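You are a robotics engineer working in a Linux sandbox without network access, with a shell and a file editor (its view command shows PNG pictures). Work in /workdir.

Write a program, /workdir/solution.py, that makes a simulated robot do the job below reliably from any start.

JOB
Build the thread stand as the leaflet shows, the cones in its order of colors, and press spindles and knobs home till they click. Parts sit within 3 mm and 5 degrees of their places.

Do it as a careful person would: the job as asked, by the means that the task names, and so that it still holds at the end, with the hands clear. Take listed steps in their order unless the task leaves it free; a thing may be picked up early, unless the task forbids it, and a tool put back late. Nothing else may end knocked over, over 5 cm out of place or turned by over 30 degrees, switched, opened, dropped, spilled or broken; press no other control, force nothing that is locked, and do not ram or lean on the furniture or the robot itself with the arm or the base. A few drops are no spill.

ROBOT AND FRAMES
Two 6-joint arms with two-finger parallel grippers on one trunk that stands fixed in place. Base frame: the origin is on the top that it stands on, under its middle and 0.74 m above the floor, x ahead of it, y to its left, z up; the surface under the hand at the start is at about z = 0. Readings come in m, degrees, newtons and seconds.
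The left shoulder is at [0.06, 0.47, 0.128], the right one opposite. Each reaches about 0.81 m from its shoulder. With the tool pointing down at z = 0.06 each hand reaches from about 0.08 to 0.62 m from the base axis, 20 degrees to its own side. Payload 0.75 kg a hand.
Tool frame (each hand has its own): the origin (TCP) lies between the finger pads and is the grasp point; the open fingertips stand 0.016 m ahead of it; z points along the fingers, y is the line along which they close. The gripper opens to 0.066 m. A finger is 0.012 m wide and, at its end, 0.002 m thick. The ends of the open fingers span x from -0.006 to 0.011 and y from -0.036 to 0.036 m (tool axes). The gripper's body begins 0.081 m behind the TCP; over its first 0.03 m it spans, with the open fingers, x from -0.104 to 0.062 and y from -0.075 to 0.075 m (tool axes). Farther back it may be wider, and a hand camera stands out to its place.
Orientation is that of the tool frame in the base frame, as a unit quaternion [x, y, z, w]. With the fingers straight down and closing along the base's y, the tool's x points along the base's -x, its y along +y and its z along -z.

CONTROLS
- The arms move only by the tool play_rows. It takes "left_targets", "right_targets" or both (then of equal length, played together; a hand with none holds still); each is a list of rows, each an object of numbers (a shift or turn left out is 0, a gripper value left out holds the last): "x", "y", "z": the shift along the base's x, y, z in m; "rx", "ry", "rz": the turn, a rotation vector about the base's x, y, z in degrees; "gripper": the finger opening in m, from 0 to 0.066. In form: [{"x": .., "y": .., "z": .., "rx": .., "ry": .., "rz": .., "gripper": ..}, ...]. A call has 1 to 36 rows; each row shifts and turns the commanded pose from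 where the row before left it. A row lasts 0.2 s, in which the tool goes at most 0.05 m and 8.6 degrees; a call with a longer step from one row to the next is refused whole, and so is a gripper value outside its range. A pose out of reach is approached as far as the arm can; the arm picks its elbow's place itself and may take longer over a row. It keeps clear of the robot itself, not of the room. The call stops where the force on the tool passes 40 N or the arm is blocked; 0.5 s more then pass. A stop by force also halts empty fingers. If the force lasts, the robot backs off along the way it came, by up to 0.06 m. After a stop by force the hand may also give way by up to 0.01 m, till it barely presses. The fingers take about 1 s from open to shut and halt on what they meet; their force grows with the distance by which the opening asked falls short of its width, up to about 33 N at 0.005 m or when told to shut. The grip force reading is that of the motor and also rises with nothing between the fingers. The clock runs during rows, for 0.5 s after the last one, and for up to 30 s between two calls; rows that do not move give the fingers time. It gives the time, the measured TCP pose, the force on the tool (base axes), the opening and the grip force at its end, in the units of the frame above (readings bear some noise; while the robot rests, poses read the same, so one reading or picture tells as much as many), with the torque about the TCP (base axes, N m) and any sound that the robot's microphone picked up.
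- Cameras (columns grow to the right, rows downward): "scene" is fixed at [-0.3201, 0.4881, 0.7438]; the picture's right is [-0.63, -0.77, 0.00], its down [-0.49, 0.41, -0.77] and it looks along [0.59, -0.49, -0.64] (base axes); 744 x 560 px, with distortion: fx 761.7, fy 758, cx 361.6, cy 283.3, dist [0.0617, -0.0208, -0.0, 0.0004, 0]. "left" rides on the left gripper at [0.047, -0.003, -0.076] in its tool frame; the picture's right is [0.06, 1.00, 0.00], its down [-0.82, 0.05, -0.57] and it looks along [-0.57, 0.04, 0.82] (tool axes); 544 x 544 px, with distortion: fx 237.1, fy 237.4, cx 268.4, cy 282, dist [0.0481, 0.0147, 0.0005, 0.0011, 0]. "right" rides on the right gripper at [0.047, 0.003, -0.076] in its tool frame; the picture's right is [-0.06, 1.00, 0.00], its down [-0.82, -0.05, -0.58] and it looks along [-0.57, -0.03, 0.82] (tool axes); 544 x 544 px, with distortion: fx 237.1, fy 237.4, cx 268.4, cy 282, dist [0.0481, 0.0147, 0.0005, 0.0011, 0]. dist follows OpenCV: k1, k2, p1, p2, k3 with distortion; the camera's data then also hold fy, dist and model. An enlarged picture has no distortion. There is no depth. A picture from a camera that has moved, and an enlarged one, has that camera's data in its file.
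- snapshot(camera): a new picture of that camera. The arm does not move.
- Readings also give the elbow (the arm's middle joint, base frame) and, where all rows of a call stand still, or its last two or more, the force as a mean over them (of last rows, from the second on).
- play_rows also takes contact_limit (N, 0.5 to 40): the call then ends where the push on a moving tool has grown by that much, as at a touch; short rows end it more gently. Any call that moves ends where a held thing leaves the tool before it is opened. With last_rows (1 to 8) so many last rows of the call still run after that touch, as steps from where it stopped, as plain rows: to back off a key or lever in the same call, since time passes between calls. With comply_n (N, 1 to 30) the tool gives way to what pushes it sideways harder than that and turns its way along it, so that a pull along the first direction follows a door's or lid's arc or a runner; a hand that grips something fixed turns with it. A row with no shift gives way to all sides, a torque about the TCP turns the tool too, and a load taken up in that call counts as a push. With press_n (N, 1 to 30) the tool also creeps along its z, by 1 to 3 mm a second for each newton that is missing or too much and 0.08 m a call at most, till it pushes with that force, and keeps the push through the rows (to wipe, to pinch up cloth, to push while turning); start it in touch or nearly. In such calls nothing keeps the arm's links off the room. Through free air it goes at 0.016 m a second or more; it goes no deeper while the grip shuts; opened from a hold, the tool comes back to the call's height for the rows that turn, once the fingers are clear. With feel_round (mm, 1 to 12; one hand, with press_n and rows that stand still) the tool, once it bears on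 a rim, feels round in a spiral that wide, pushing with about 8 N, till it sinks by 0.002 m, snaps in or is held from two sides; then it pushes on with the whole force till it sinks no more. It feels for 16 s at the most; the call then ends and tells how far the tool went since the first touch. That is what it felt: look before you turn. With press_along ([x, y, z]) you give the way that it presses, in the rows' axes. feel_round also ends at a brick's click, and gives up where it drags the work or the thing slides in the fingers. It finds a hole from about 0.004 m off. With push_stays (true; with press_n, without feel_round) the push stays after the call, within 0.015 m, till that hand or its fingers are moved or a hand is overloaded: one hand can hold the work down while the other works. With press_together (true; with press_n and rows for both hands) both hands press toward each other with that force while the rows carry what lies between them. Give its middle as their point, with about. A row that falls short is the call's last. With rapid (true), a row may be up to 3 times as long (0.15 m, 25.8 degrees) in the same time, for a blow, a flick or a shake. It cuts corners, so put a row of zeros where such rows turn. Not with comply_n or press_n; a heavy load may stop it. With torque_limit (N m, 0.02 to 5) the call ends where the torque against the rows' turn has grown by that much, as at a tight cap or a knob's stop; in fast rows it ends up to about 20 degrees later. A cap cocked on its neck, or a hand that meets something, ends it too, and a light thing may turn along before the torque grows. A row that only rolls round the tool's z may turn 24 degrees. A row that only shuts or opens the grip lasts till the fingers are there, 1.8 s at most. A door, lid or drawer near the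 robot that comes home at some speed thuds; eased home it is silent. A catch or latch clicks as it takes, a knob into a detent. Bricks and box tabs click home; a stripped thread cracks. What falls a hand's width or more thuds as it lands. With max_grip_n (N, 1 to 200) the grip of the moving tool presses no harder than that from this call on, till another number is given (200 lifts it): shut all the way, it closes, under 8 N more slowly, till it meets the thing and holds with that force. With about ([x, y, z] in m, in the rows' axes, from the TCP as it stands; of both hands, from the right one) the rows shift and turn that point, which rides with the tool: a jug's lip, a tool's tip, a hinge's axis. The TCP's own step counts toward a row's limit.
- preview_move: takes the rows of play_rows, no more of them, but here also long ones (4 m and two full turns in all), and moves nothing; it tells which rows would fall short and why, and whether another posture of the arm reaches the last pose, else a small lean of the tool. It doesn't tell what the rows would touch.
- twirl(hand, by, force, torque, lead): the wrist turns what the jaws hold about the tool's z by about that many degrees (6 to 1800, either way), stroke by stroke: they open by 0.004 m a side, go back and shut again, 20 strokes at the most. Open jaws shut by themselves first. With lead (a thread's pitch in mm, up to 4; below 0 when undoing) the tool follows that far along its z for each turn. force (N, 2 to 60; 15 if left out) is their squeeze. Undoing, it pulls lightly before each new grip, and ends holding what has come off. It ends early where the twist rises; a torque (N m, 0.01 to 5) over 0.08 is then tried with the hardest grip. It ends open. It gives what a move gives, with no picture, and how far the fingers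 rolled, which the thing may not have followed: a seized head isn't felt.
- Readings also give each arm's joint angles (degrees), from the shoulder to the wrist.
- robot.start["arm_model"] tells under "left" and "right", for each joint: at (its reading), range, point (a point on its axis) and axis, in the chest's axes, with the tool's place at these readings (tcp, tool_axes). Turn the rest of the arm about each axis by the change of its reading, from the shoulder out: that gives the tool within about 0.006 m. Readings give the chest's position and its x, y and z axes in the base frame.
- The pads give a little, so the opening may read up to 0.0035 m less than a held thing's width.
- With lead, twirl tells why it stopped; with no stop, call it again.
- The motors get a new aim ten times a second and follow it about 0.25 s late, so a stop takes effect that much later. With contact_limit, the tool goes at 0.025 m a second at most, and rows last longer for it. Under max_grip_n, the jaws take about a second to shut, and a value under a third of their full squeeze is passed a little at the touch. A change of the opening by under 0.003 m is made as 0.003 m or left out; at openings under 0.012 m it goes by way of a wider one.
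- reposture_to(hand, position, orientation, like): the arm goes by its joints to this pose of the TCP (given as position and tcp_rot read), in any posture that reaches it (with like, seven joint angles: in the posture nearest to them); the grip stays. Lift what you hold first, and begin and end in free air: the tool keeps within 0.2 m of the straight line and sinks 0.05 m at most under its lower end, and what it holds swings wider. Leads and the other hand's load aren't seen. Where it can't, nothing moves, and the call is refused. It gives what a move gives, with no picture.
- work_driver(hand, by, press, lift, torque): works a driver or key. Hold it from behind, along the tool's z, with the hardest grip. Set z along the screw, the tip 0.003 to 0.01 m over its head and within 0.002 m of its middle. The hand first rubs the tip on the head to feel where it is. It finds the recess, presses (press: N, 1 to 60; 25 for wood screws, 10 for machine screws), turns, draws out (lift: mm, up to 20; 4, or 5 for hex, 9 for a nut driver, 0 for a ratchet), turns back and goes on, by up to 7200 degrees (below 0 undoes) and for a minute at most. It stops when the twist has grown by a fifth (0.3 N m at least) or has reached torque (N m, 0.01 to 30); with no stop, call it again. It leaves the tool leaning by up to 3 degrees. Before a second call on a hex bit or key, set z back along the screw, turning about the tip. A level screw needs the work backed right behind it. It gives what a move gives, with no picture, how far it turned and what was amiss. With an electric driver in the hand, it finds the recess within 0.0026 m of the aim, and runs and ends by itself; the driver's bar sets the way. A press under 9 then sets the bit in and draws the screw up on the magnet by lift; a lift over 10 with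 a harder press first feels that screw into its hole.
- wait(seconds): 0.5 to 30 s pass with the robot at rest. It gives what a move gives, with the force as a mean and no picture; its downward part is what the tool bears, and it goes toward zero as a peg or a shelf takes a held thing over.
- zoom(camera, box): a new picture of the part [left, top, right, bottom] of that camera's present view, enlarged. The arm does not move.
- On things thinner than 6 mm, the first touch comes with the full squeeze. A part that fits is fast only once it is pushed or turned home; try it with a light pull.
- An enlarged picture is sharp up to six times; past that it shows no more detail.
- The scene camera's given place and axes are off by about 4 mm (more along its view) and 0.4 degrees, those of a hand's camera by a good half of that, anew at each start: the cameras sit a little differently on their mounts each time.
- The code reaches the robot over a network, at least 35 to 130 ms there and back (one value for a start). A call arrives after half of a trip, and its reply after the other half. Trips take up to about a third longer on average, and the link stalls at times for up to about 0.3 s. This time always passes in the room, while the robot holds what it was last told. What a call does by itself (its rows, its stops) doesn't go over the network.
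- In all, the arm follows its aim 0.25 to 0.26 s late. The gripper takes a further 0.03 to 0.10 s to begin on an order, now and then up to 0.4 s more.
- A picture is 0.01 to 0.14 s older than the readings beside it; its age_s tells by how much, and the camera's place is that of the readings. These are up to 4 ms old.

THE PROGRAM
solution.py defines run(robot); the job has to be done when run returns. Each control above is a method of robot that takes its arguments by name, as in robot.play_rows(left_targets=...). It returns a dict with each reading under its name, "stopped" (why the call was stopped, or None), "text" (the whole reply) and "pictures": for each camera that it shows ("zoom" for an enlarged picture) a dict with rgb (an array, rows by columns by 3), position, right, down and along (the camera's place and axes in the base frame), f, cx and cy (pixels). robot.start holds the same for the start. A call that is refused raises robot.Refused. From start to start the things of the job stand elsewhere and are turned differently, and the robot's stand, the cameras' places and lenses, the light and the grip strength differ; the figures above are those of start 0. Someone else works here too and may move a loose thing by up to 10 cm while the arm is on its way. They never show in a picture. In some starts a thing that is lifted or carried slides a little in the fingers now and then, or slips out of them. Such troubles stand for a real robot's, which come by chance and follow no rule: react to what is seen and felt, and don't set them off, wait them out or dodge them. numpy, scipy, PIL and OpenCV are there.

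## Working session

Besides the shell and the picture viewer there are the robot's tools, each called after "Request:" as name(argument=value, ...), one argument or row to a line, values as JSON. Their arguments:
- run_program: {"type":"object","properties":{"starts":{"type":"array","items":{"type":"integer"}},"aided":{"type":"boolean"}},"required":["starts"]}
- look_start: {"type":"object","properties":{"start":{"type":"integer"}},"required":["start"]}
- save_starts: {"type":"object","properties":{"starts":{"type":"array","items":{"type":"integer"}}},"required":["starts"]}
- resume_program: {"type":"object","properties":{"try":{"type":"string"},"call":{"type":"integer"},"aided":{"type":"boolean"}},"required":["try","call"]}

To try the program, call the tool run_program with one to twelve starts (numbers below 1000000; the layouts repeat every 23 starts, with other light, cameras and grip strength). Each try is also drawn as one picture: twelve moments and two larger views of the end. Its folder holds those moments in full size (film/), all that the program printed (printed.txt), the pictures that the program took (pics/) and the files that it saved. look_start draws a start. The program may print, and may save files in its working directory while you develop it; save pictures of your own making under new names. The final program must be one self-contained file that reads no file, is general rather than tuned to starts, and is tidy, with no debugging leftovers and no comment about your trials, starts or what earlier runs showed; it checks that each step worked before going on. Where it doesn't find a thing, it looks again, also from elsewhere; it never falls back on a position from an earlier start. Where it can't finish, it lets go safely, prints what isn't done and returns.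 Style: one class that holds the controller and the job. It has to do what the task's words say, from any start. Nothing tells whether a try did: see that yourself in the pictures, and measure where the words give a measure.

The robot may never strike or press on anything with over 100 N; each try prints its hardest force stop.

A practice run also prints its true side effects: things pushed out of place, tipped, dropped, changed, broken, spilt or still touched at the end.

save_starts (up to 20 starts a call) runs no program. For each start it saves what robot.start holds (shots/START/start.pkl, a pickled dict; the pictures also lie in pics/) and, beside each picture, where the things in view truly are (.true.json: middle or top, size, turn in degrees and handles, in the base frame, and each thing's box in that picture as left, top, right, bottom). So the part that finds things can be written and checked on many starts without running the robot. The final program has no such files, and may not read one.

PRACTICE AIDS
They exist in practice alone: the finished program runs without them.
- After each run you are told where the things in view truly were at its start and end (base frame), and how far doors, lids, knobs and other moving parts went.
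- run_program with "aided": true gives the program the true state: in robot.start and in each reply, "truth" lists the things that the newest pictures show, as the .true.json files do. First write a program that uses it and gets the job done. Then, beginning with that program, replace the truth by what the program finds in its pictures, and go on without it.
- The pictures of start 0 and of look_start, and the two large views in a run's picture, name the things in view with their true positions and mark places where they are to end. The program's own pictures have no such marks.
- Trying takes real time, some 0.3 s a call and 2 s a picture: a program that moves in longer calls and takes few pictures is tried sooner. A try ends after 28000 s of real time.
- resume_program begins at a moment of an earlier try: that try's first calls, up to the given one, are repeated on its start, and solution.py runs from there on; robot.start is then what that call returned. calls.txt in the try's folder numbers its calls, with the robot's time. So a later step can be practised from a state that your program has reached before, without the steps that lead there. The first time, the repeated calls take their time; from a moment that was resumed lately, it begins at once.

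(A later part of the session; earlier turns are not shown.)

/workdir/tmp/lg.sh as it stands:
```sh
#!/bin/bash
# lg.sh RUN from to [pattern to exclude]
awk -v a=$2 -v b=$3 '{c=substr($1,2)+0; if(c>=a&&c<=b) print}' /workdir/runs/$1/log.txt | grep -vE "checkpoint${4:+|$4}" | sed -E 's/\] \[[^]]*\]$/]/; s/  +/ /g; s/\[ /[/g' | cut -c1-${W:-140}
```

```bash
cd /workdir; tmp/lg.sh 042_start27 76 250 "measure base|push|at grasp|width|lowered|pinch|stopped|TROUBLE|mate" | head -60; echo; tmp/lg.sh 042_start27 251 1260 "measure|push|at grasp|width|lowered|pinch|try|stopped|likely|mate|hold|press" | head -50
```

```text
[76 165s] rack [(0.65, 0.22), (0.58, 0.18), (0.6, 0.21), (0.65, 0.34), (0.34, 0.52), (0.28, 0.66)]
[76 165s] pick spindle 4 left lean 30 cost 2.2 gape 0.024 [0. 0. 40.]
[78 179s] measure spindle 4 0.73 82 [-0.65 0.59 1.11] [-0.03 0.04]
[83 185s] hold spindle 4 0.8 84 moved [0.89 -0.34 -0.38] [-0.16 -0.1 0.09] w 10.4
[87 195s] hold spindle 4 0.56 58 moved [0.06 0.07 0.24] [-0.22 -0. 0.13] w 10.4
[95 204s] try [0.1 -0.1 2.9] [0.1 -0.8 0.9]
[98 207s] hold spindle 4 0.52 54 moved [0.03 -0.22 -0.01] [-0.04 0.17 0.02] w 10.4
[101 210s] hold spindle 4 0.57 59 moved [-0. -0.06 0. ] [0.02 0.06 -0.01] w 10.4
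[118 231s] try [-1.1 -0.5 -0.7] [-0.9 1. -1.2]
[121 234s] hold spindle 4 0.5 53 moved [-0.13 -0.31 0.01] [0.15 0.21 -0.08] w 10.4
[124 237s] hold spindle 4 0.51 53 moved [-0.02 -0.07 -0.06] [0.07 0.05 -0.04] w 10.4
[133 248s] try [0.3 -0.8 3.2] [1.1 -1.1 -0.1]
[136 251s] hold spindle 4 0.47 49 moved [0.02 0.03 -0.15] [0.07 -0.02 -0.04] w 10.4
[139 254s] hold spindle 4 0.62 65 moved [0.05 0.02 0.1 ] [-0.09 -0. 0.05] w 10.4
[149 267s] try [0. -0.4 1.8] [0.3 -2.5 1.2]
[152 270s] hold spindle 4 0.63 66 moved [0.01 0.03 -0.04] [-0.03 -0.03 0.02] w 10.4
[155 272s] hold spindle 4 0.62 65 moved [0.03 -0.03 -0.02] [-0.02 0.02 0.01] w 10.4
[163 282s] try [0.3 0.2 2. ] [0.1 -0.7 0. ]
[166 285s] hold spindle 4 0.58 61 moved [0.19 0.04 -0.07] [-0.18 -0.01 0.1 ] w 10.4
[169 288s] hold spindle 4 0.53 56 moved [0.05 -0.09 0.02] [-0.05 0.05 0.03] w 10.4
[186 308s] try [0. 0.5 0. ] [-0.4 1.6 -0.5]
[189 312s] hold spindle 4 0.54 57 moved [0.27 0.02 -0.25] [-0.16 -0.02 0.09] w 10.4
[189 312s] set down spindle 4 [100. 70. 0.]
[192 317s] hold spindle 4 0.87 88 moved [0.03 0.02 -0.18] [0.13 -0.02 -0.08] w 10.4
[194 322s] down at [99.39 68.87 0.22]
[197 325s] measure spindle 4 0.84 117 [-0.29 -0.27 0.57] [-0.25 0.35]
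[197 325s] pick spindle 4 right lean 10 cost 0.4 gape 0.024 [0. 0. 40.]
[200 338s] measure spindle 4 0.85 123 [-0.57 -0.48 -0.58] [-0.43 0.2 ]
[208 348s] hold spindle 4 0.81 75 moved [-0.24 -1.64 -0.02] [0.02 0.78 -0. ] w 10.4
[211 354s] hold spindle 4 0.73 69 moved [0.02 0.18 0.05] [-0.01 -0.13 0. ] w 10.4
[218 362s] try [0.3 0.8 2.6] [-0.1 0.4 -0.1]
[221 365s] hold spindle 4 0.73 69 moved [0.73 0.72 -0.22] [-0.53 -0.55 0.1 ] w 10.4
[224 368s] hold spindle 4 0.84 79 moved [0.04 -0.07 -0.13] [0.03 0.05 -0.01] w 10.4
[236 383s] try [-0.3 0.7 2.2] [-0.8 -0.5 0. ]
[240 387s] measure spindle 4 0.72 86 [-0.07 0.4 1.75] [-0.1 0.03]
[240 387s] pick spindle 1 left lean 30 cost 1.9 gape 0.024 [0. 0. 40.]
[243 403s] measure spindle 1 0.78 87 [-0.41 0.2 1.24] [0.04 0.01]
[249 410s] hold spindle 1 0.75 79 moved [1.15 -0.3 -0.33] [-0.2 -0.09 0.11] w 10.4

[251 414s] INJECT spindle 1 [201.96 244.88 91.01]
[251 414s] TROUBLE cut spindle 1
[256 420s] inspected spindle 1 1 0.75 [203.98 244.49 48.17]
[259 426s] inspected spindle 1 2 0.77 [202.65 244.53 53.23]
[262 434s] inspected spindle 1 3 0.77 [202.71 244.5 53.39]
[262 434s] pick spindle 1 left lean 30 cost 2.2 gape 0.024 [0. 0. 40.]
[290 482s] pick spindle 2 left lean 10 cost 0.5 gape 0.024 [0. 0. 40.]
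[302 509s] INJECT spindle 2 [224.12 -21.48 42.7 ]
[302 509s] TROUBLE cut spindle 2
[307 515s] inspected spindle 2 1 0.24 [221.68 -13.16 69.51]
[308 515s] inspected spindle 2 1 0.17 [180.79 -15.57 44.4 ]
[309 515s] inspected spindle 2 1 0.32 [410.12 76.18 27.76]
[310 515s] inspected spindle 2 1 0.68 [235.7 -77.33 26.26]
[314 528s] inspected spindle 2 2 0.46 [232.74 -75.79 34.15]
[318 540s] inspected spindle 2 3 0.69 [235.25 -76.99 27.49]
[318 540s] pick spindle 2 right lean 90 cost 19.8 stop [26. -251.57 6. ] [0.5 0.87 0. ] gape 0.024 [0. 0. 80.]
[331 572s] set down spindle 2 [26. -251.57 6. ]
[336 582s] down at [26.61 -251.14 5.34]
[339 585s] pick spindle 2 right lean 90 cost 15.1 stop [26. -251.57 6. ] [0.5 0.87 0. ] gape 0.024 [0. 0. 40.]
[351 606s] set down spindle 2 [26. -251.57 6. ]
[356 612s] down at [25.97 -252.27 6.48]
[359 615s] pick spindle 2 right lean 52 cost 5.5 gape 0.024 [0. 0. 40.]
[387 654s] pick spindle 3 left lean 0 cost 3.6 gape 0.024 [0. 0. 40.]
[463 774s] pick pad 1 right lean 0 cost 1.4 gape 0.064 [0. 0. 40.]
[492 819s] pick pad 2 right lean 0 cost 0.6 gape 0.064 [0. 0. 40.]
[524 868s] pick pad 3 right lean 0 cost 0.6 gape 0.064 [0. 0. 40.]
[555 912s] pick pad 4 right lean 10 cost 2.0 gape 0.064 [0. 0. 40.]
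[583 953s] pick green cone left lean 30 cost 3.2 gape 0.056 [0. 0. 40.]
[587 964s] spotted green cone [388.35 159.96 -0.47] 0.93 93
[587 964s] pick green cone left lean 30 cost 2.8 gape 0.056 [0. 0. 40.]
[602 987s] INJECT green cone [351.65 -0.63 127.11]
[602 987s] TROUBLE cut green cone
[607 994s] inspected green cone 1 0.12 [363.4 23.25 38.28]
[608 994s] inspected green cone 1 0.69 [378.66 17.32 18.35]
[611 999s] inspected green cone 2 0.68 [378.49 17.34 18.52]
[615 1011s] inspected green cone 3 0.78 [378.79 17.21 18.08]
[615 1011s] pick green cone right lean 55 cost 8.9 gape 0.056 [0. 0. 40.]
[644 1064s] pick blue cone right lean 0 cost 0.1 gape 0.056 [0. 0. 40.]
[668 1105s] pick red cone left lean 10 cost 0.2 gape 0.056 [0. 0. 40.]
[683 1131s] HEARD heard: thud
[684 1133s] INJECT red cone [236.8 -31.01 123.64]
[684 1133s] TROUBLE cut red cone
[689 1139s] inspected red cone 1 0.13 [220.71 -13.26 67.38]
[690 1139s] inspected red cone 1 0.18 [277.97 -0.29 44.36]
[691 1139s] inspected red cone 1 0.27 [269.3 -4.48 33.33]
[692 1139s] inspected red cone 1 0.13 [256.57 -4.94 61.4 ]
[695 1144s] inspected red cone 1 0.14 [217.02 -11.88 64.47]
[696 1144s] inspected red cone 1 0.21 [276.77 -1.33 37.93]
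[697 1144s] inspected red cone 1 0.39 [271.48 -3.27 35.82]
[698 1144s] inspected red cone 1 0.26 [272.07 1.38 57.18]
```

```bash
cd /workdir && tmp/lg.sh 042_start28 141 900 "measure|push|at grasp|width|lowered|pinch|try|stopped|likely|mate|hold|press" | head -75
```

```text
[141 273s] INJECT spindle 3 [151.17 85.27 86.14]
[141 273s] TROUBLE cut spindle 3
[146 278s] inspected spindle 3 1 0.27 [135.65 84.45 73.89]
[147 278s] inspected spindle 3 1 0.52 [244.76 136.22 12.74]
[148 278s] inspected spindle 3 1 0.8 [247.24 136.04 4.91]
[151 284s] inspected spindle 3 2 0.77 [248.63 135.72 6.5 ]
[154 290s] inspected spindle 3 3 0.76 [248.72 135.69 6.21]
[154 290s] GONE blue cone [319.1 213.98 -1.19]
[154 290s] spotted blue cone [377.1 209.86 -0.26] 0.93 200
[154 290s] pick spindle 3 left lean 52 cost 7.9 gape 0.024 [0. 0. 40.]
[180 329s] pick spindle 1 left lean 0 cost 3.5 gape 0.024 [0. 0. 40.]
[247 434s] pick pad 2 left lean 10 cost 0.6 gape 0.064 [0. 0. 40.]
[275 478s] pick pad 1 right lean 0 cost 1.7 gape 0.064 [0. 0. 40.]
[307 526s] TROUBLE the pad 1 is not seen at its seat
[311 537s] inspected pad 1 1 0.21 [133.93 77.64 24.21]
[312 537s] inspected pad 1 1 0.0 [107. 90. 5.]
[313 537s] inspected pad 1 1 0.77 [119.19 96.93 41.57]
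[317 548s] inspected pad 1 2 0.59 [118.69 97.58 45.01]
[321 560s] inspected pad 1 3 0.64 [118.25 97.67 44.96]
[321 560s] pick pad 1 left lean 40 cost 19.1 stop [430. 300. 0.] [0. 0. 1.] gape 0.055 [0. 0. 40.]
[334 582s] set down pad 1 [430. 300. 0.]
[340 597s] down at [430.27 299.78 2.89]
[343 600s] pick pad 1 left lean 0 cost 0.9 gape 0.064 [0. 0. 40.]
[373 645s] pick pad 4 right lean 0 cost 0.7 gape 0.064 [0. 0. 40.]
[404 693s] pick pad 3 right lean 10 cost 2.2 gape 0.064 [-25.98 15. 0. -25.98 15. 40. ]
[410 702s] spotted pad 3 [460. -124.76 -3.61] 0.44 48
[410 702s] pick pad 3 right lean 10 cost 1.3 gape 0.064 [-30. 0. 0. -30. 0. 40.]
[416 708s] spotted pad 3 [459.43 -124.82 -2.98] 0.44 48
[416 708s] pick pad 3 right lean 10 cost 1.3 gape 0.064 [-30. 0. 0. -30. 0. 40.]
[422 713s] spotted pad 3 [459.83 -124.71 -3.34] 0.47 51
[422 713s] pick pad 3 right lean 10 cost 1.3 gape 0.064 [-30. 0. 0. -30. 0. 40.]
[428 719s] spotted pad 3 [459.72 -124.84 -2.87] 0.48 50
[428 719s] pick pad 3 right lean 10 cost 1.3 gape 0.064 [-30. 0. 0. -30. 0. 40.]
[458 758s] pick yellow cone right lean 0 cost 0.1 gape 0.056 [0. 0. 40.]
[488 799s] pick red cone left lean 0 cost 0.1 gape 0.056 [0. 0. 40.]
[501 826s] HEARD heard: thud
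[502 827s] INJECT red cone [129.39 -6.88 122.48]
[502 827s] TROUBLE cut red cone
[506 833s] GONE knob 2 [245.05 -46.42 -0.39]
[506 833s] spotted knob 2 [452.46 -118.3 -0.27] 0.79 87
[507 833s] inspected red cone 1 0.1 [123.73 18.35 67.25]
[508 833s] inspected red cone 1 0.11 [253.94 53.15 35.33]
[509 833s] inspected red cone 1 0.38 [264.96 50.18 18.15]
[510 833s] inspected red cone 1 0.2 [245.54 45.96 52.54]
[513 838s] inspected red cone 1 0.07 [120.45 16.82 60.55]
[514 838s] inspected red cone 1 0.04 [256.25 48.96 34.71]
[515 838s] inspected red cone 1 0.75 [264.27 50.96 18.43]
[518 843s] inspected red cone 2 0.73 [264.74 50.99 18.03]
[522 855s] inspected red cone 3 0.75 [264.65 50.99 18.01]
[522 855s] pick red cone right lean 55 cost 9.9 gape 0.056 [0. 0. 40.]
[539 891s] TROUBLE the base is not where it was
[545 896s] TROUBLE the base is not where it was
[551 902s] TROUBLE the base is not where it was
[557 908s] TROUBLE the base is not where it was
[563 913s] TROUBLE the base is not where it was
[569 919s] TROUBLE the base is not where it was
[571 923s] set down red cone [173.07 -219.32 22.28]
[576 937s] down at [172.78 -220.25 20.39]
[582 950s] spotted base [129.66 46.9 20.34] 0.88 313
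[582 950s] pick red cone right lean 55 cost 10.1 gape 0.056 [0. 0. 40.]
[600 984s] TROUBLE the base is not where it was
[606 988s] TROUBLE the base is not where it was
[612 994s] TROUBLE the base is not where it was
[618 1000s] TROUBLE the base is not where it was
[624 1006s] TROUBLE the base is not where it was
[630 1012s] TROUBLE the base is not where it was
[632 1016s] set down red cone [223.85 -190. 22.28]
[637 1029s] down at [223.89 -189.17 21.22]
[643 1046s] spotted base [129.44 46.71 20.31] 0.88 312
[643 1046s] pick red cone right lean 55 cost 13.7 gape 0.056 [0. 0. 40.]
[670 1097s] TROUBLE the red cone is not seen at its seat
[674 1110s] inspected red cone 1 0.95 [126.7 16.18 66.71]
[674 1110s] pick red cone right lean 0 cost 1.6 gape 0.056 [0. 0. 80.]
[704 1156s] pick blue cone left lean 0 cost 0.1 gape 0.056 [0. 0. 40.]
[730 1199s] pick green cone right lean 30 cost 2.3 gape 0.056 [0. 0. 40.]
```

```bash
cd /workdir && sed -i 's/sed -E .s\/\\] \\\[\[^\]\]\*\\]\$\/\]\/; /sed -E '"'"'\/measure|inspected|likely\/s\/\\] \\[[^]]*\\]$\/]\/; /' tmp/lg.sh && cat tmp/lg.sh | tail -1; tmp/lg.sh 042_start27 76 250 | grep try; tmp/lg.sh 042_start27 698 1260 "measure|push|at grasp|width|lowered|pinch|try|stopped|likely|mate|hold|press" | awk '/inspected/{ if ($(NF-3)<0.42) {n++; next}} {if(n) print "   (" n " weak)"; n=0; print}' | head -50
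```

```text
awk -v a=$2 -v b=$3 '{c=substr($1,2)+0; if(c>=a&&c<=b) print}' /workdir/runs/$1/log.txt | grep -vE "checkpoint${4:+|$4}" | sed -E '/measure|inspected|likely/s/\] \[[^]]*\]$/]/; s/  +/ /g; s/\[ /[/g' | cut -c1-${W:-140}
[95 204s] try [0.1 -0.1 2.9] [0.1 -0.8 0.9] [0.8 -1.1 -0.4]
[118 231s] try [-1.1 -0.5 -0.7] [-0.9 1. -1.2] [0.5 -1.2 -0.6]
[133 248s] try [0.3 -0.8 3.2] [1.1 -1.1 -0.1] [0.6 -2.5 -0.1]
[149 267s] try [0. -0.4 1.8] [0.3 -2.5 1.2] [0.5 -2.1 -0.5]
[163 282s] try [0.3 0.2 2. ] [0.1 -0.7 0. ] [0.8 -1.3 -0.1]
[186 308s] try [0. 0.5 0. ] [-0.4 1.6 -0.5] [-0.8 -1.1 -0.6]
[218 362s] try [0.3 0.8 2.6] [-0.1 0.4 -0.1] [0.1 1.4 -0.2]
[236 383s] try [-0.3 0.7 2.2] [-0.8 -0.5 0. ] [-0. -0. -5.2]
   (2 weak)
[703 1156s] inspected red cone 1 0.0 [273.17 -3.64 34. ]
[704 1156s] inspected red cone 1 0.85 [269.96 -4.12 35.75]
[708 1166s] inspected red cone 2 0.84 [269.77 -4.14 35.73]
[712 1178s] inspected red cone 3 0.8 [269.77 -4.14 35.73]
[712 1178s] pick red cone left lean 70 cost 25.0 stop [313.07 -29.32 22.28] [0.5 0.86 -0.09] gape 0.056 [0. 0. 40.]
[727 1210s] set down red cone [313.07 -29.32 22.28] [0.5 0.86 -0.09]
[733 1224s] down at [312.76 -29.76 23.04]
[736 1227s] pick red cone left lean 55 cost 10.3 stop [330. 0. 0.] [0. 0. 1.] gape 0.056 [0. 0. 40.]
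[748 1245s] set down red cone [330. 0. 0.] [0. 0. 1.]
[753 1256s] down at [330.22 0.42 -0.32]
[756 1260s] pick red cone right lean 10 cost 0.4 gape 0.056 [0. 0. 40.]
[784 1306s] pick yellow cone right lean 20 cost 0.7 gape 0.056 [0. 0. 40.]
[796 1327s] HEARD heard: thud
[797 1328s] INJECT yellow cone [556.66 -231.75 165.55]
[797 1328s] TROUBLE cut yellow cone
   (1 weak)
[803 1334s] inspected yellow cone 1 0.81 [373.17 -333.68 18.9 ]
[806 1339s] inspected yellow cone 2 0.77 [373.05 -333.44 18.85]
[809 1346s] inspected yellow cone 3 0.75 [372.83 -333.35 18.89]
[809 1346s] pick yellow cone right lean 55 cost 9.5 gape 0.056 [0. 0. 40.]
[836 1390s] pick post 2 left lean 38 cost 5.1 gape 0.024 [0. 0. 40.]
[868 1444s] TROUBLE the post 2 did not go in
[891 1470s] TROUBLE the post 2 did not go in
[914 1496s] TROUBLE the post 2 did not go in
[928 1510s] TROUBLE the post 2 did not go in
[941 1524s] TROUBLE the post 2 did not go in
[965 1552s] TROUBLE the post 2 did not go in
[967 1554s] set down post 2 [100. 170. 0.] [0. 0. 1.]
[974 1577s] down at [101.29 167.8 0.49]
[977 1580s] pick post 2 right lean 30 cost 3.1 gape 0.024 [0. 0. 40.]
[1001 1626s] TROUBLE the post 2 did not go in
[1018 1650s] TROUBLE the post 2 did not go in
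[1032 1670s] TROUBLE the post 2 did not go in
[1050 1693s] pick post 1 left lean 0 cost 0.0 gape 0.024 [0. 0. 40.]
[1081 1739s] TROUBLE the post 1 did not go in
[1107 1770s] pick bar right lean 28 cost 2.1 gape 0.04 [0. 0. 40.]
[1125 1798s] INJECT bar [459.27 25.27 74.02]
[1125 1798s] TROUBLE cut bar
[1131 1812s] inspected bar 1 0.99 [455.51 22.45 15.96]
[1134 1820s] inspected bar 2 0.98 [454.93 22.41 16.53]
[1138 1831s] inspected bar 3 0.97 [455.41 22.23 16.08]
[1138 1831s] pick bar right lean 28 cost 1.7 gape 0.04 [0. 0. 40.]
[1169 1875s] pick knob 1 left lean 30 cost 4.0 gape 0.034 [0. 0. 40.]
[1197 1934s] pick knob 2 right lean 0 cost 2.6 gape 0.034 [0. 0. 40.]
[1253 2022s] finished
```

```bash
cd /workdir && tmp/lg.sh 042_start28 750 1014 "push|at grasp|lowered|pinch|stopped|likely|press" | awk '/inspected/{ if ($(NF-3)<0.42) {n++; next}} {if(n) print "   (" n " weak)"; n=0; print}' | head -60
```

```text
[763 1244s] try [-1.3 -0.4 0.5] [0.3 0.6 -1.4] [-0.3 0.2 -2.8] [-0.2 0.3 -4.5]
[769 1253s] measure green cone 0.9 179 [0.39 0.2 0. ] [0.37 -0.06]
[769 1253s] pick post 1 left lean 20 cost 0.7 gape 0.024 [0. 0. 40.]
[772 1265s] measure post 1 0.82 131 [-1.77 0.4 0.78] [-0.13 0.07]
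[777 1271s] width 10.7 32.7
[779 1274s] hold post 1 0.74 110 moved [0.39 -0.28 -1.63] [-0.38 0.31 0.14] w 10.7
[779 1274s] mate post 1 0 cost 0.1 0
[780 1278s] HEARD heard: thud
[781 1279s] INJECT post 1 [258.54 43.9 121.95]
[781 1279s] TROUBLE cut post 1
[786 1285s] inspected post 1 1 0.5 [256.06 17.12 8. ]
[787 1285s] inspected post 1 1 0.43 [225.61 -14.94 90.44]
   (1 weak)
[791 1294s] inspected post 1 2 0.64 [259.65 16.09 5.89]
[795 1305s] inspected post 1 3 0.57 [258.34 16.52 4.29]
[795 1305s] pick post 1 left lean 90 cost 17.5 stop [257.25 74.05 6. ] [0.5 -0.87 0. ] gape 0.024 [0. 0. 40.]
[798 1321s] measure post 1 0.45 62 [-2.02 0.89 -0.17] [-15.17 -55.24]
[801 1324s] measure post 1 0.28 33 [0.3 0.02 -0.21] [-15.1 -55.26]
[805 1328s] inspected post 1 1 0.45 [252.06 66.01 106.23]
[806 1328s] inspected post 1 1 0.43 [258.4 16.26 2.14]
   (4 weak)
[819 1358s] inspected post 1 1 0.5 [256. 17.63 8.07]
   (1 weak)
[823 1366s] inspected post 1 2 0.64 [259.57 16.7 6.29]
[827 1378s] inspected post 1 3 0.55 [258.27 16.42 4.45]
[827 1378s] pick post 1 left lean 90 cost 17.8 stop [257.25 74.05 6. ] [0.5 -0.87 0. ] gape 0.024 [0. 0. 40.]
[830 1394s] measure post 1 0.3 40 [-1.81 0.95 -0.42] [-15.16 -55.25]
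[834 1398s] inspected post 1 1 0.42 [258.4 16.96 4.31]
   (2 weak)
[840 1410s] inspected post 1 2 0.56 [258.27 16.43 4.35]
[843 1417s] inspected post 1 3 0.58 [258.1 15.88 3.92]
[843 1417s] pick post 1 left lean 90 cost 17.7 stop [257.25 74.05 6. ] [0.5 -0.87 0. ] gape 0.024 [0. 0. 40.]
[846 1434s] measure post 1 0.35 51 [-1.82 1.21 0.14] [-15.21 -55.24]
[849 1436s] measure post 1 0.2 24 [0.18 -0.17 -0.53] [-15.07 -55.28]
[853 1440s] inspected post 1 1 0.42 [258.76 35.22 22.55]
   (2 weak)
[859 1454s] inspected post 1 2 0.54 [258.09 15.95 3.75]
[862 1460s] inspected post 1 3 0.57 [257.98 15.72 3.69]
[862 1460s] pick post 1 left lean 90 cost 17.8 stop [197.25 74.05 6. ] [0.5 -0.87 0. ] gape 0.024 [0. 0. 40.]
[865 1478s] measure post 1 0.34 45 [-1.8 0.91 -0.15] [-15.18 -55.25]
[869 1482s] inspected post 1 1 0.44 [256.5 19.16 11.04]
[870 1482s] inspected post 1 1 0.45 [262.41 34.03 1.22]
   (1 weak)
[875 1495s] inspected post 1 2 0.52 [258.43 17.54 4.85]
[879 1507s] inspected post 1 3 0.49 [258.24 16.62 4.12]
[879 1507s] pick post 1 left lean 90 cost 17.6 stop [257.25 74.05 6. ] [0.5 -0.87 0. ] gape 0.024 [0. 0. 40.]
[881 1518s] measure post 1 0.32 49 [-1.71 0.3 0.11] [-15.15 -55.25]
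[885 1522s] inspected post 1 1 0.45 [255.93 30.97 31.92]
   (1 weak)
[887 1522s] inspected post 1 1 0.56 [194.01 144.39 142.69]
   (2 weak)
[896 1544s] inspected post 1 1 0.43 [254.57 18.19 14.19]
   (2 weak)
[901 1552s] inspected post 1 2 0.65 [259.4 16.13 6.01]
[905 1563s] inspected post 1 3 0.42 [263.42 35.45 4.06]
   (3 weak)
[914 1584s] inspected post 1 1 0.48 [116.78 131.06 104.43]
[915 1584s] inspected post 1 1 0.51 [100.81 36.54 78.09]
   (6 weak)
[932 1624s] inspected post 1 1 0.57 [138.08 -5.78 99.98]
```

```bash
cd /workdir && ls && cat build.sh && wc -l src/*
```

```text
__pycache__
build.sh
exp
pics
runs
shots
solution.py
src
start0
tmp
#!/bin/bash
cd /workdir
if [ -n "$1" ]; then cat $(ls src/*.py | grep -v 99_) exp/dev.py "$@" > solution.py; else cat src/*.py | grep -v '# dev$' > solution.py; fi
python3 -m py_compile solution.py && wc -l solution.py
    99 src/00_head.py
   124 src/10_math.py
    97 src/20_shapes.py
   184 src/30_vision.py
    84 src/40_spot.py
   118 src/45_stray.py
   393 src/50_class.py
   198 src/60_find.py
   184 src/70_plan.py
   288 src/75_handle.py
   114 src/80_job.py
     4 src/99_run.py
  1887 total
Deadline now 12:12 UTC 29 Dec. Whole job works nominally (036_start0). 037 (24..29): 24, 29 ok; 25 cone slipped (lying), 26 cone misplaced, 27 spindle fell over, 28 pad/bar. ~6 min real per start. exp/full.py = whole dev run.
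```

```bash
cd /workdir && cat src/00_head.py src/10_math.py src/20_shapes.py
```

```text
"""Builds the thread stand: spindles, felt pads, cones, guide posts, guide bar and knobs."""
from collections import Counter
from itertools import permutations, product
from types import SimpleNamespace as Record

import cv2
import numpy as np
from scipy.optimize import least_squares
from scipy.spatial import cKDTree
from scipy.spatial.transform import Rotation

HANDS = ("left", "right")
SIDE = {"left": 1.0, "right": -1.0}
RODS = ("spindle", "post")
UP = np.array([0.0, 0.0, 1.0])

# The arms: link lengths (m); each joint's limits, half friction band, jitter per move (rad), sag (rad/m) and stiffness (N m/rad).
UPPER_ARM, UPPER_BEND, FOREARM, HAND = 0.30585, 0.19595, 0.3, 0.1997
JOINT_LOW = np.radians([-170, -98, 24, -170, 12, -170])
JOINT_HIGH = np.radians([170, 67, 168, 170, 121, 170])
FRICTION = np.radians([0.32, 0.54, 0.4, 0.17, 0.13, 0.32])
JITTER = np.radians([0.15, 0.15, 0.15, 0.11, 0.11, 0.13])
SAG = np.radians([0, 2.05, 1.63, 2.3, 0.8, 0])
STIFFNESS = np.array([43, 265, 227, 10.4, 37, 10.4])
OPEN = 0.066
TIP = np.array([0.002, 0.0, 0.016])
SIGHT = np.array([-0.6, 0.0, 0.8])
CRUISE, HOVER = 0.09, 0.02

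# A finger's cross sections, as z, span in x and span in y outward from its pad (tool frame, m).
FINGER = ((0.018, (-0.006, 0.010), (-0.001, 0.004)), (-0.03, (-0.02, 0.0175), (0.002, 0.03)),
          (-0.05, (-0.03, 0.022), (0.004, 0.03)), (-0.072, (-0.022, 0.022), (0.004, 0.03)))

# The stand's base, in its own axes: x along the holes from "1" to "4", y away from the number strip.
BASE_TOP = 0.021
HOLE_X = np.array([-0.148, -0.093, -0.031, 0.031, 0.093, 0.148])
HOLE_RADIUS = 0.0062
EYELET_X = HOLE_X[1:5]

# The rack that the rods come in, the rest under the bar and the leaflet (m).
RACK_TOP, RACK_FLOOR, REST_TOP = 0.0245, 0.005, 0.012
RACK_HOLES = [(x, y) for y in (-0.0225, 0.0225) for x in (-0.045, 0.0, 0.045)]
LEAFLET_SLOPE = np.radians(60)
DRAWN_CONES = np.array([(-0.025, 0.046, 0), (-0.0055, 0.043, 0), (0.0135, 0.040, 0), (0.033, 0.037, 0)])

# Colours, as spans of hue, saturation and brightness, with the table taken as white.
GAMMA = 2.1
CONE_COLOURS = ("red", "yellow", "green", "blue")
COLOURS = {
    "red": ((-18, 9), (0.5, 1), (0.15, 9)), "yellow": ((38, 62), (0.55, 1), (0.3, 9)),
    "green": ((100, 165), (0.4, 1), (0.12, 9)), "blue": ((205, 248), (0.45, 1), (0.15, 9)),
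    "orange": ((10, 29), (0.6, 1), (0.4, 9)), "wood": ((22, 44), (0.22, 0.58), (0.7, 9)),
    "dark": ((-40, 320), (0, 0.3), (0, 0.66)), "pale": ((-40, 320), (0, 0.24), (1.2, 9)),
    "table": ((-40, 320), (0, 0.15), (0.72, 1.2)),
}

# The turned parts, in mm from the foot up: outline (z, r), bore radius and rims (z, r, 1 if brighter outside).
TURNED = {
    "spindle": Record(outline=((0, 4.5), (2.5, 6), (93.5, 6), (96, 4.5)), bore=-1,
                      rims=((2.5, 6, 0), (93.5, 6, 0), (96, 4.5, 0))),
    "post": Record(outline=((0, 4.5), (2.5, 6), (151, 6), (151.01, 4), (168, 4), (171, 2.4)), bore=-1,
                   rims=((2.5, 6, 0), (151, 6, -1), (171, 2.4, -1))),
    "pad": Record(outline=((0, 24), (9, 24), (10, 23)), bore=6.8,
                  rims=((0, 24, 1), (9, 24, 0), (10, 7.8, 0), (9, 6.8, 0))),
    "cone": Record(outline=((0, 22), (4, 22), (8, 20.7), (58, 17), (63, 10), (70, 10)), bore=6.75,
                   rims=((0, 12.7, 0), (0, 22, -1), (8, 20.7, 1), (58, 17, 0), (63, 10, -1), (70, 10, 0), (70, 6.75, 1))),
    "knob": Record(outline=((0, 9), (16.8, 9), (20, 6)), bore=-1,
                   rims=((0, 4.3, 1), (0.3, 9, 0), (16.8, 9, 0), (20, 6, 0))),
}

# Each part taken roughly as a roller: the height of its middle, half its length and its radius (m).
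ROLLER = {"spindle": (0.048, 0.048, 0.006), "post": (0.0855, 0.0855, 0.006), "pad": (0.005, 0.005, 0.024),
          "cone": (0.034, 0.026, 0.019), "knob": (0.01, 0.01, 0.009), "bar": (0.0045, 0.16, 0.011)}

# Everything on the table, as name, kind and colour.
THINGS = [("base", "base", "pale"), ("leaflet", "leaflet", None), ("rack", "rack", "wood"), ("bar", "bar", "dark"), ("rest", "rest", None),
          *((f"{colour} cone", "cone", colour) for colour in CONE_COLOURS),
          *((f"{kind} {k + 1}", kind, colour) for kind, colour, n in (("pad", "dark", 4), ("knob", "orange", 2), ("spindle", None, 4), ("post", None, 2))
            for k in range(n))]

# How each kind is held: its width, the openings to come with and to close to, how deep in the fingers, at what heights and leans (degrees).
GRIP = {
    "spindle": Record(width=0.012, gape=0.024, pinch=0, depth=0.008, heights=(0.08, 0.092, 0.065, 0.05), leans=(0, -4, 10, -10, 20, 30, 40, 52, 90)),
    "post": Record(width=0.012, gape=0.024, pinch=0, depth=0.008, heights=(0.135, 0.12, 0.105, 0.09, 0.075, 0.06), leans=(0, 10, -10, 20, 30, 38, 46, 54, 90)),
    "pad": Record(width=0.048, gape=0.064, pinch=0.0445, depth=0.003, heights=(0.005,), leans=(0, 10, -10, 20, 40, 90)),
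    "cone": Record(width=0.036, gape=0.056, pinch=0, depth=0.008, heights=(0.048, 0.034), leans=(0, 10, -10, 20, 30, 45, 55, 70, 95, 135)),
    "knob": Record(width=0.018, gape=0.034, pinch=0, depth=0.008, heights=(0.011,), leans=(0, 10, -10, 20, 30, 40, 48, 90, 135)),
    "bar": Record(width=0.022, gape=0.04, pinch=0, depth=0.006, heights=(0.0045,), leans=(0, 10, 20, 28, 35)),
}

# Where each kind goes: its foot's height over the base's top, how far it slides on or in, and how far short of home a catch stops it.
SEAT = {
    "spindle": Record(z=-0.016, slide=0.016, catch=0.0013), "post": Record(z=-0.016, slide=0.016, catch=0.0),
    "pad": Record(z=0.0, slide=0.08, catch=0.0), "cone": Record(z=0.01, slide=0.07, catch=0.0),
    "bar": Record(z=0.135, slide=0.02, catch=0.0), "knob": Record(z=0.144, slide=0.011, catch=0.0013),
}

# Places (x, y, lean) from which the hands look over the table, each on its own side.
OUTLOOKS = ((0.08, 0.21, 0), (0.25, 0.08, 0), (0.28, 0.31, 0), (0.43, 0.31, 8), (0.39, 0.1, 12))

def unit(v):
    return v / np.maximum(np.linalg.norm(v, axis=-1, keepdims=True), 1e-12)


def turn_z(a):
    c, s = np.cos(a), np.sin(a)
    return np.array([[c, -s, 0], [s, c, 0], [0, 0, 1.0]])


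def turn_y(a):
    c, s = np.cos(a), np.sin(a)
    return np.array([[c, 0, s], [0, 1.0, 0], [-s, 0, c]])


def turn_x(a):
    c, s = np.cos(a), np.sin(a)
    return np.array([[1.0, 0, 0], [0, c, -s], [0, s, c]])


def turn(vector):
    return cv2.Rodrigues(np.asarray(vector, float))[0]


def turn_vector(R):
    return Rotation.from_matrix(R).as_rotvec()


def frame(p=(0, 0, 0), R=np.eye(3)):
    T = np.eye(4)
    T[:3, :3], T[:3, 3] = R, p
    return T


def inverse(T):
    return frame(-T[:3, :3].T @ T[:3, 3], T[:3, :3].T)


def carry(T, points):
    return np.asarray(points) @ T[:3, :3].T + T[:3, 3]


def shifted(T, by):
    return frame(T[:3, 3] + by, T[:3, :3])


def level_pose(x, z):
    return frame((x[0], x[1], z), turn_z(x[2]))


def yaw_of(T):
    return np.arctan2(T[1, 0], T[0, 0])


def tool_axes(heading, lean=0.0):
    """Fingers down, leaning toward the heading; they close across it, the camera is behind."""
    return turn_z(heading) @ turn_y(np.pi - lean)


def arm_points(shoulder, q):
    """Elbow, wrist and tool frame of an arm with joint angles q."""
    waist = turn_z(q[0])
    elbow = shoulder + UPPER_ARM * (waist @ turn_y(q[1] + UPPER_BEND))[:, 2]
    fore = waist @ turn_y(q[1] + q[2])
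    wrist = elbow + FOREARM * fore[:, 2]
    R = fore @ turn_z(q[3]) @ turn_y(q[4]) @ turn_z(q[5])
    return elbow, wrist, frame(wrist + HAND * R[:, 2], R)


def arm_angles(shoulder, T):
    """Joint angles for a tool frame, elbow up; the arm is stretched toward what is out of reach."""
    w = T[:3, 3] - HAND * T[:3, 2] - shoulder
    bend = np.arccos(np.clip((w @ w - UPPER_ARM ** 2 - FOREARM ** 2) / (2 * UPPER_ARM * FOREARM), -1, 1))
    lift = np.arctan2(np.hypot(w[0], w[1]), w[2]) - np.arctan2(FOREARM * np.sin(bend), UPPER_ARM + FOREARM * np.cos(bend))
    waist = np.arctan2(w[1], w[0])
    M = (turn_z(waist) @ turn_y(lift + bend)).T @ T[:3, :3]
    return np.array([waist, lift - UPPER_BEND, bend + UPPER_BEND, np.arctan2(M[1, 2], M[0, 2]),
                     np.arccos(np.clip(M[2, 2], -1, 1)), np.arctan2(M[2, 1], -M[2, 0])])


def new_view(rgb):
    colours = np.ascontiguousarray(rgb, np.float32)
    grey = colours.mean(2)
    grain = float(np.abs(np.diff(cv2.blur(grey, (1, 3)), axis=1)).clip(0, 4).mean())
    return Record(colours=colours, grey=grey, grain=grain, free=np.pad(np.ones_like(grey[3:-3, 3:-3], np.uint8), 3), hsv=None)


def project(view, points, pose=None):
    """Pixels of points in a view; pose replaces the camera's own."""
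    pose = view.pose if pose is None else pose
    c = (np.asarray(points) - pose[:3, 3]) @ pose[:3, :3]
    return view.f * c[..., :2] / np.maximum(c[..., 2:], 1e-3) + view.centre


def rays(view, pixels):
    n = (np.asarray(pixels, float) - view.centre) / view.f
    return unit(np.concatenate([n, np.ones(n.shape[:-1] + (1,))], -1) @ view.pose[:3, :3].T)


def on_level(view, pixels, z):
    """Where the lines of sight through the pixels meet the level z."""
    d, eye = rays(view, pixels), view.pose[:3, 3]
    return eye + d * (z - eye[2]) / np.minimum(d[..., 2:], -1e-3)


def pixel_area(view, pixels, z):
    """How much of the level z one pixel covers."""
    d = rays(view, pixels)
    return (z - view.pose[2, 3]) ** 2 * (d @ view.pose[:3, 2] / np.maximum(-d[..., 2], 1e-3)) ** 3 / view.f ** 2


def sample(image, pixels, how=cv2.INTER_LINEAR):
    pixels = np.asarray(pixels, np.float32)
    flat = pixels if pixels.ndim == 3 else pixels.reshape(1, -1, 2)
    out = cv2.remap(image, np.clip(flat, -9, 9999), None, how, borderMode=cv2.BORDER_CONSTANT)
    return out.reshape(pixels.shape[:-1] + image.shape[2:])


def joint_torques(shoulder, q, point, force, moment=(0, 0, 0)):
    """What each joint has to give for the hand to push with a force at a point."""
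    elbow, wrist, T = arm_points(shoulder, q)
    across, fore = turn_z(q[0])[:, 1], unit(wrist - elbow)
    axes = np.array([UP, across, across, fore, turn(q[3] * fore) @ across, T[:3, 2]])
    return (axes * (np.cross(point - np.array([shoulder, shoulder, elbow, elbow, wrist, wrist]), force) + moment)).sum(1)

def balls_between(a, b, r_a, r_b=None):
    """A row of balls (x, y, z, radius) that fills a rod or a cone."""
    a, b, r_b = np.asarray(a, float), np.asarray(b, float), r_a if r_b is None else r_b
    n = int(np.ceil(np.linalg.norm(b - a) / (0.9 * min(r_a, r_b)))) + 1
    return np.linspace(np.r_[a, r_a], np.r_[b, r_b], n)


def balls_in_slab(x, y, z, r):
    xs, ys = (np.linspace(lo + r, hi - r, int(np.ceil((hi - lo) / (1.3 * r)))) for lo, hi in (x, y))
    return np.array([[a, b, z, r] for a in xs for b in ys])


def balls_in_ring(radius, z, r, n):
    a = np.arange(n) * 2 * np.pi / n
    return np.c_[radius * np.cos(a), radius * np.sin(a), np.full(n, z), np.full(n, r)]


def carry_balls(T, balls):
    return np.c_[carry(T, balls[:, :3]), balls[:, 3]]


def bottom(balls):
    return (balls[:, 2] - balls[:, 3]).min()


BALLS = {
    "spindle": balls_between((0, 0, 0.005), (0, 0, 0.091), 0.0063),
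    "post": np.r_[balls_between((0, 0, 0.005), (0, 0, 0.146), 0.0063), balls_between((0, 0, 0.154), (0, 0, 0.167), 0.0043)],
    "pad": np.r_[balls_in_ring(0.019, 0.005, 0.0055, 20), balls_in_ring(0.012, 0.005, 0.005, 8)],
    "cone": np.r_[balls_between((0, 0, 0.019), (0, 0, 0.050), 0.020, 0.016), [[0, 0, 0.061, 0.0105]],
                  balls_in_ring(0.017, 0.005, 0.005, 14)],
    "knob": np.array([[0, 0, 0.009, 0.0095], [0, 0, 0.012, 0.0095]]),
    "bar": balls_in_slab((-0.16, 0.16), (-0.011, 0.011), 0.0045, 0.0055),
    "base": balls_in_slab((-0.168, 0.168), (-0.048, 0.036), -0.010, 0.0105),
    "rack": balls_in_slab((-0.067, 0.067), (-0.045, 0.045), 0.0125, 0.0125),
    "rest": np.concatenate([balls_between((x, -0.017, 0.006), (x, 0.017, 0.006), 0.007) for x in (-0.062, 0.062)]
                           + [balls_between((-0.055, 0, 0.002), (0.055, 0, 0.002), 0.005)]),
    "leaflet": np.r_[balls_in_slab((-0.215, 0.215), (0, 0.06), -0.008, 0.009), balls_in_slab((-0.22, 0.22), (0.04, 0.31), -0.018, 0.02),
                     [(x, y, -1.7 * (0.29 - y), 0.025) for x in (-0.19, 0.19) for y in np.arange(0.16, 0.28, 0.012)]],
}

# The number strip, and the light brim in front of it, which look like a dark part and like a rod.
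STRIP, BRIM = (balls_between((-half, y, 0), (half, y, 0), r) for half, y, r in ((0.115, -0.0375, 0.005), (0.125, -0.047, 0.002)))


def hand_boxes(opening):
    """The gripper as boxes (middle, half size) in the tool frame; the last four are its body."""
    w = 500 * opening
    finger = np.array([[-5, 9, w, w + 4, 11, 16], [-7, 10, w, w + 7, 5, 11], [-9, 12, w, w + 11, -1, 5],
                       [-13, 15, w + 1, w + 16, -10, -1], [-19, 20, w + 2, w + 23, -22, -10],
                       [-28, 28, w + 3, w + 29, -50, -22], [-21, 21, w + 5, w + 29, -78, -50]], float)
    body = np.array([[-28, 28, -77, 77, -102, -78], [20, 63, -12, 12, -90, -70],
                     [-113, -28, -26, 26, -138, -96], [-36, 36, -36, 36, -225, -100]], float)
    spans = np.r_[finger, finger[:, [0, 1, 3, 2, 4, 5]] * [1, 1, -1, -1, 1, 1], body].reshape(-1, 3, 2) / 1000
    return spans.mean(2), (spans[:, :, 1] - spans[:, :, 0]) / 2


def undersides(boxes, T):
    """The height of each box's lowest corner."""
    middle, half = boxes
    return carry(T, middle)[:, 2] - half @ np.abs(T[2, :3])


def gap_to_boxes(boxes, T, balls):
    middle, half = boxes
    local = (balls[:, :3] - T[:3, 3]) @ T[:3, :3]
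    near = np.linalg.norm(local - (-0.01, 0, -0.09), axis=1) - balls[:, 3] < 0.19
    if not near.any():
        return 0.05
    out = np.abs(local[near, None] - middle) - half
    gaps = np.linalg.norm(np.maximum(out, 0), axis=2) + np.minimum(out.max(2), 0)
    return float((gaps.min(1) - balls[near, 3]).min())


def gap_to_link(a, b, radius, balls):
    s = np.clip((balls[:, :3] - a) @ (b - a) / ((b - a) @ (b - a)), 0, 1)
    return float((np.linalg.norm(balls[:, :3] - a - s[:, None] * (b - a), axis=1) - balls[:, 3]).min() - radius)


def gap_to_balls(these, balls):
    middle = these[:, :3].mean(0)
    span = (np.linalg.norm(these[:, :3] - middle, axis=1) + these[:, 3]).max()
    near = balls[np.linalg.norm(balls[:, :3] - middle, axis=1) - balls[:, 3] < span + 0.05]
    if not len(near):
        return 0.05
    return float((np.linalg.norm(these[:, None, :3] - near[:, :3], axis=2) - near[:, 3] - these[:, 3:]).min())



def blocked(eye, points, balls):
    """Which points the balls hide from the eye."""
    sight, to_ball, radius = points - eye, balls[:, :3] - eye, balls[:, 3] - 0.0015
    far = np.linalg.norm(sight, axis=1, keepdims=True)
    along = (sight / far) @ to_ball.T
    inside = radius ** 2 - (to_ball ** 2).sum(1) + along ** 2
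    return ((inside > 0) & (along > 0) & (along - np.sqrt(np.abs(inside)) < far)).any(1)
```

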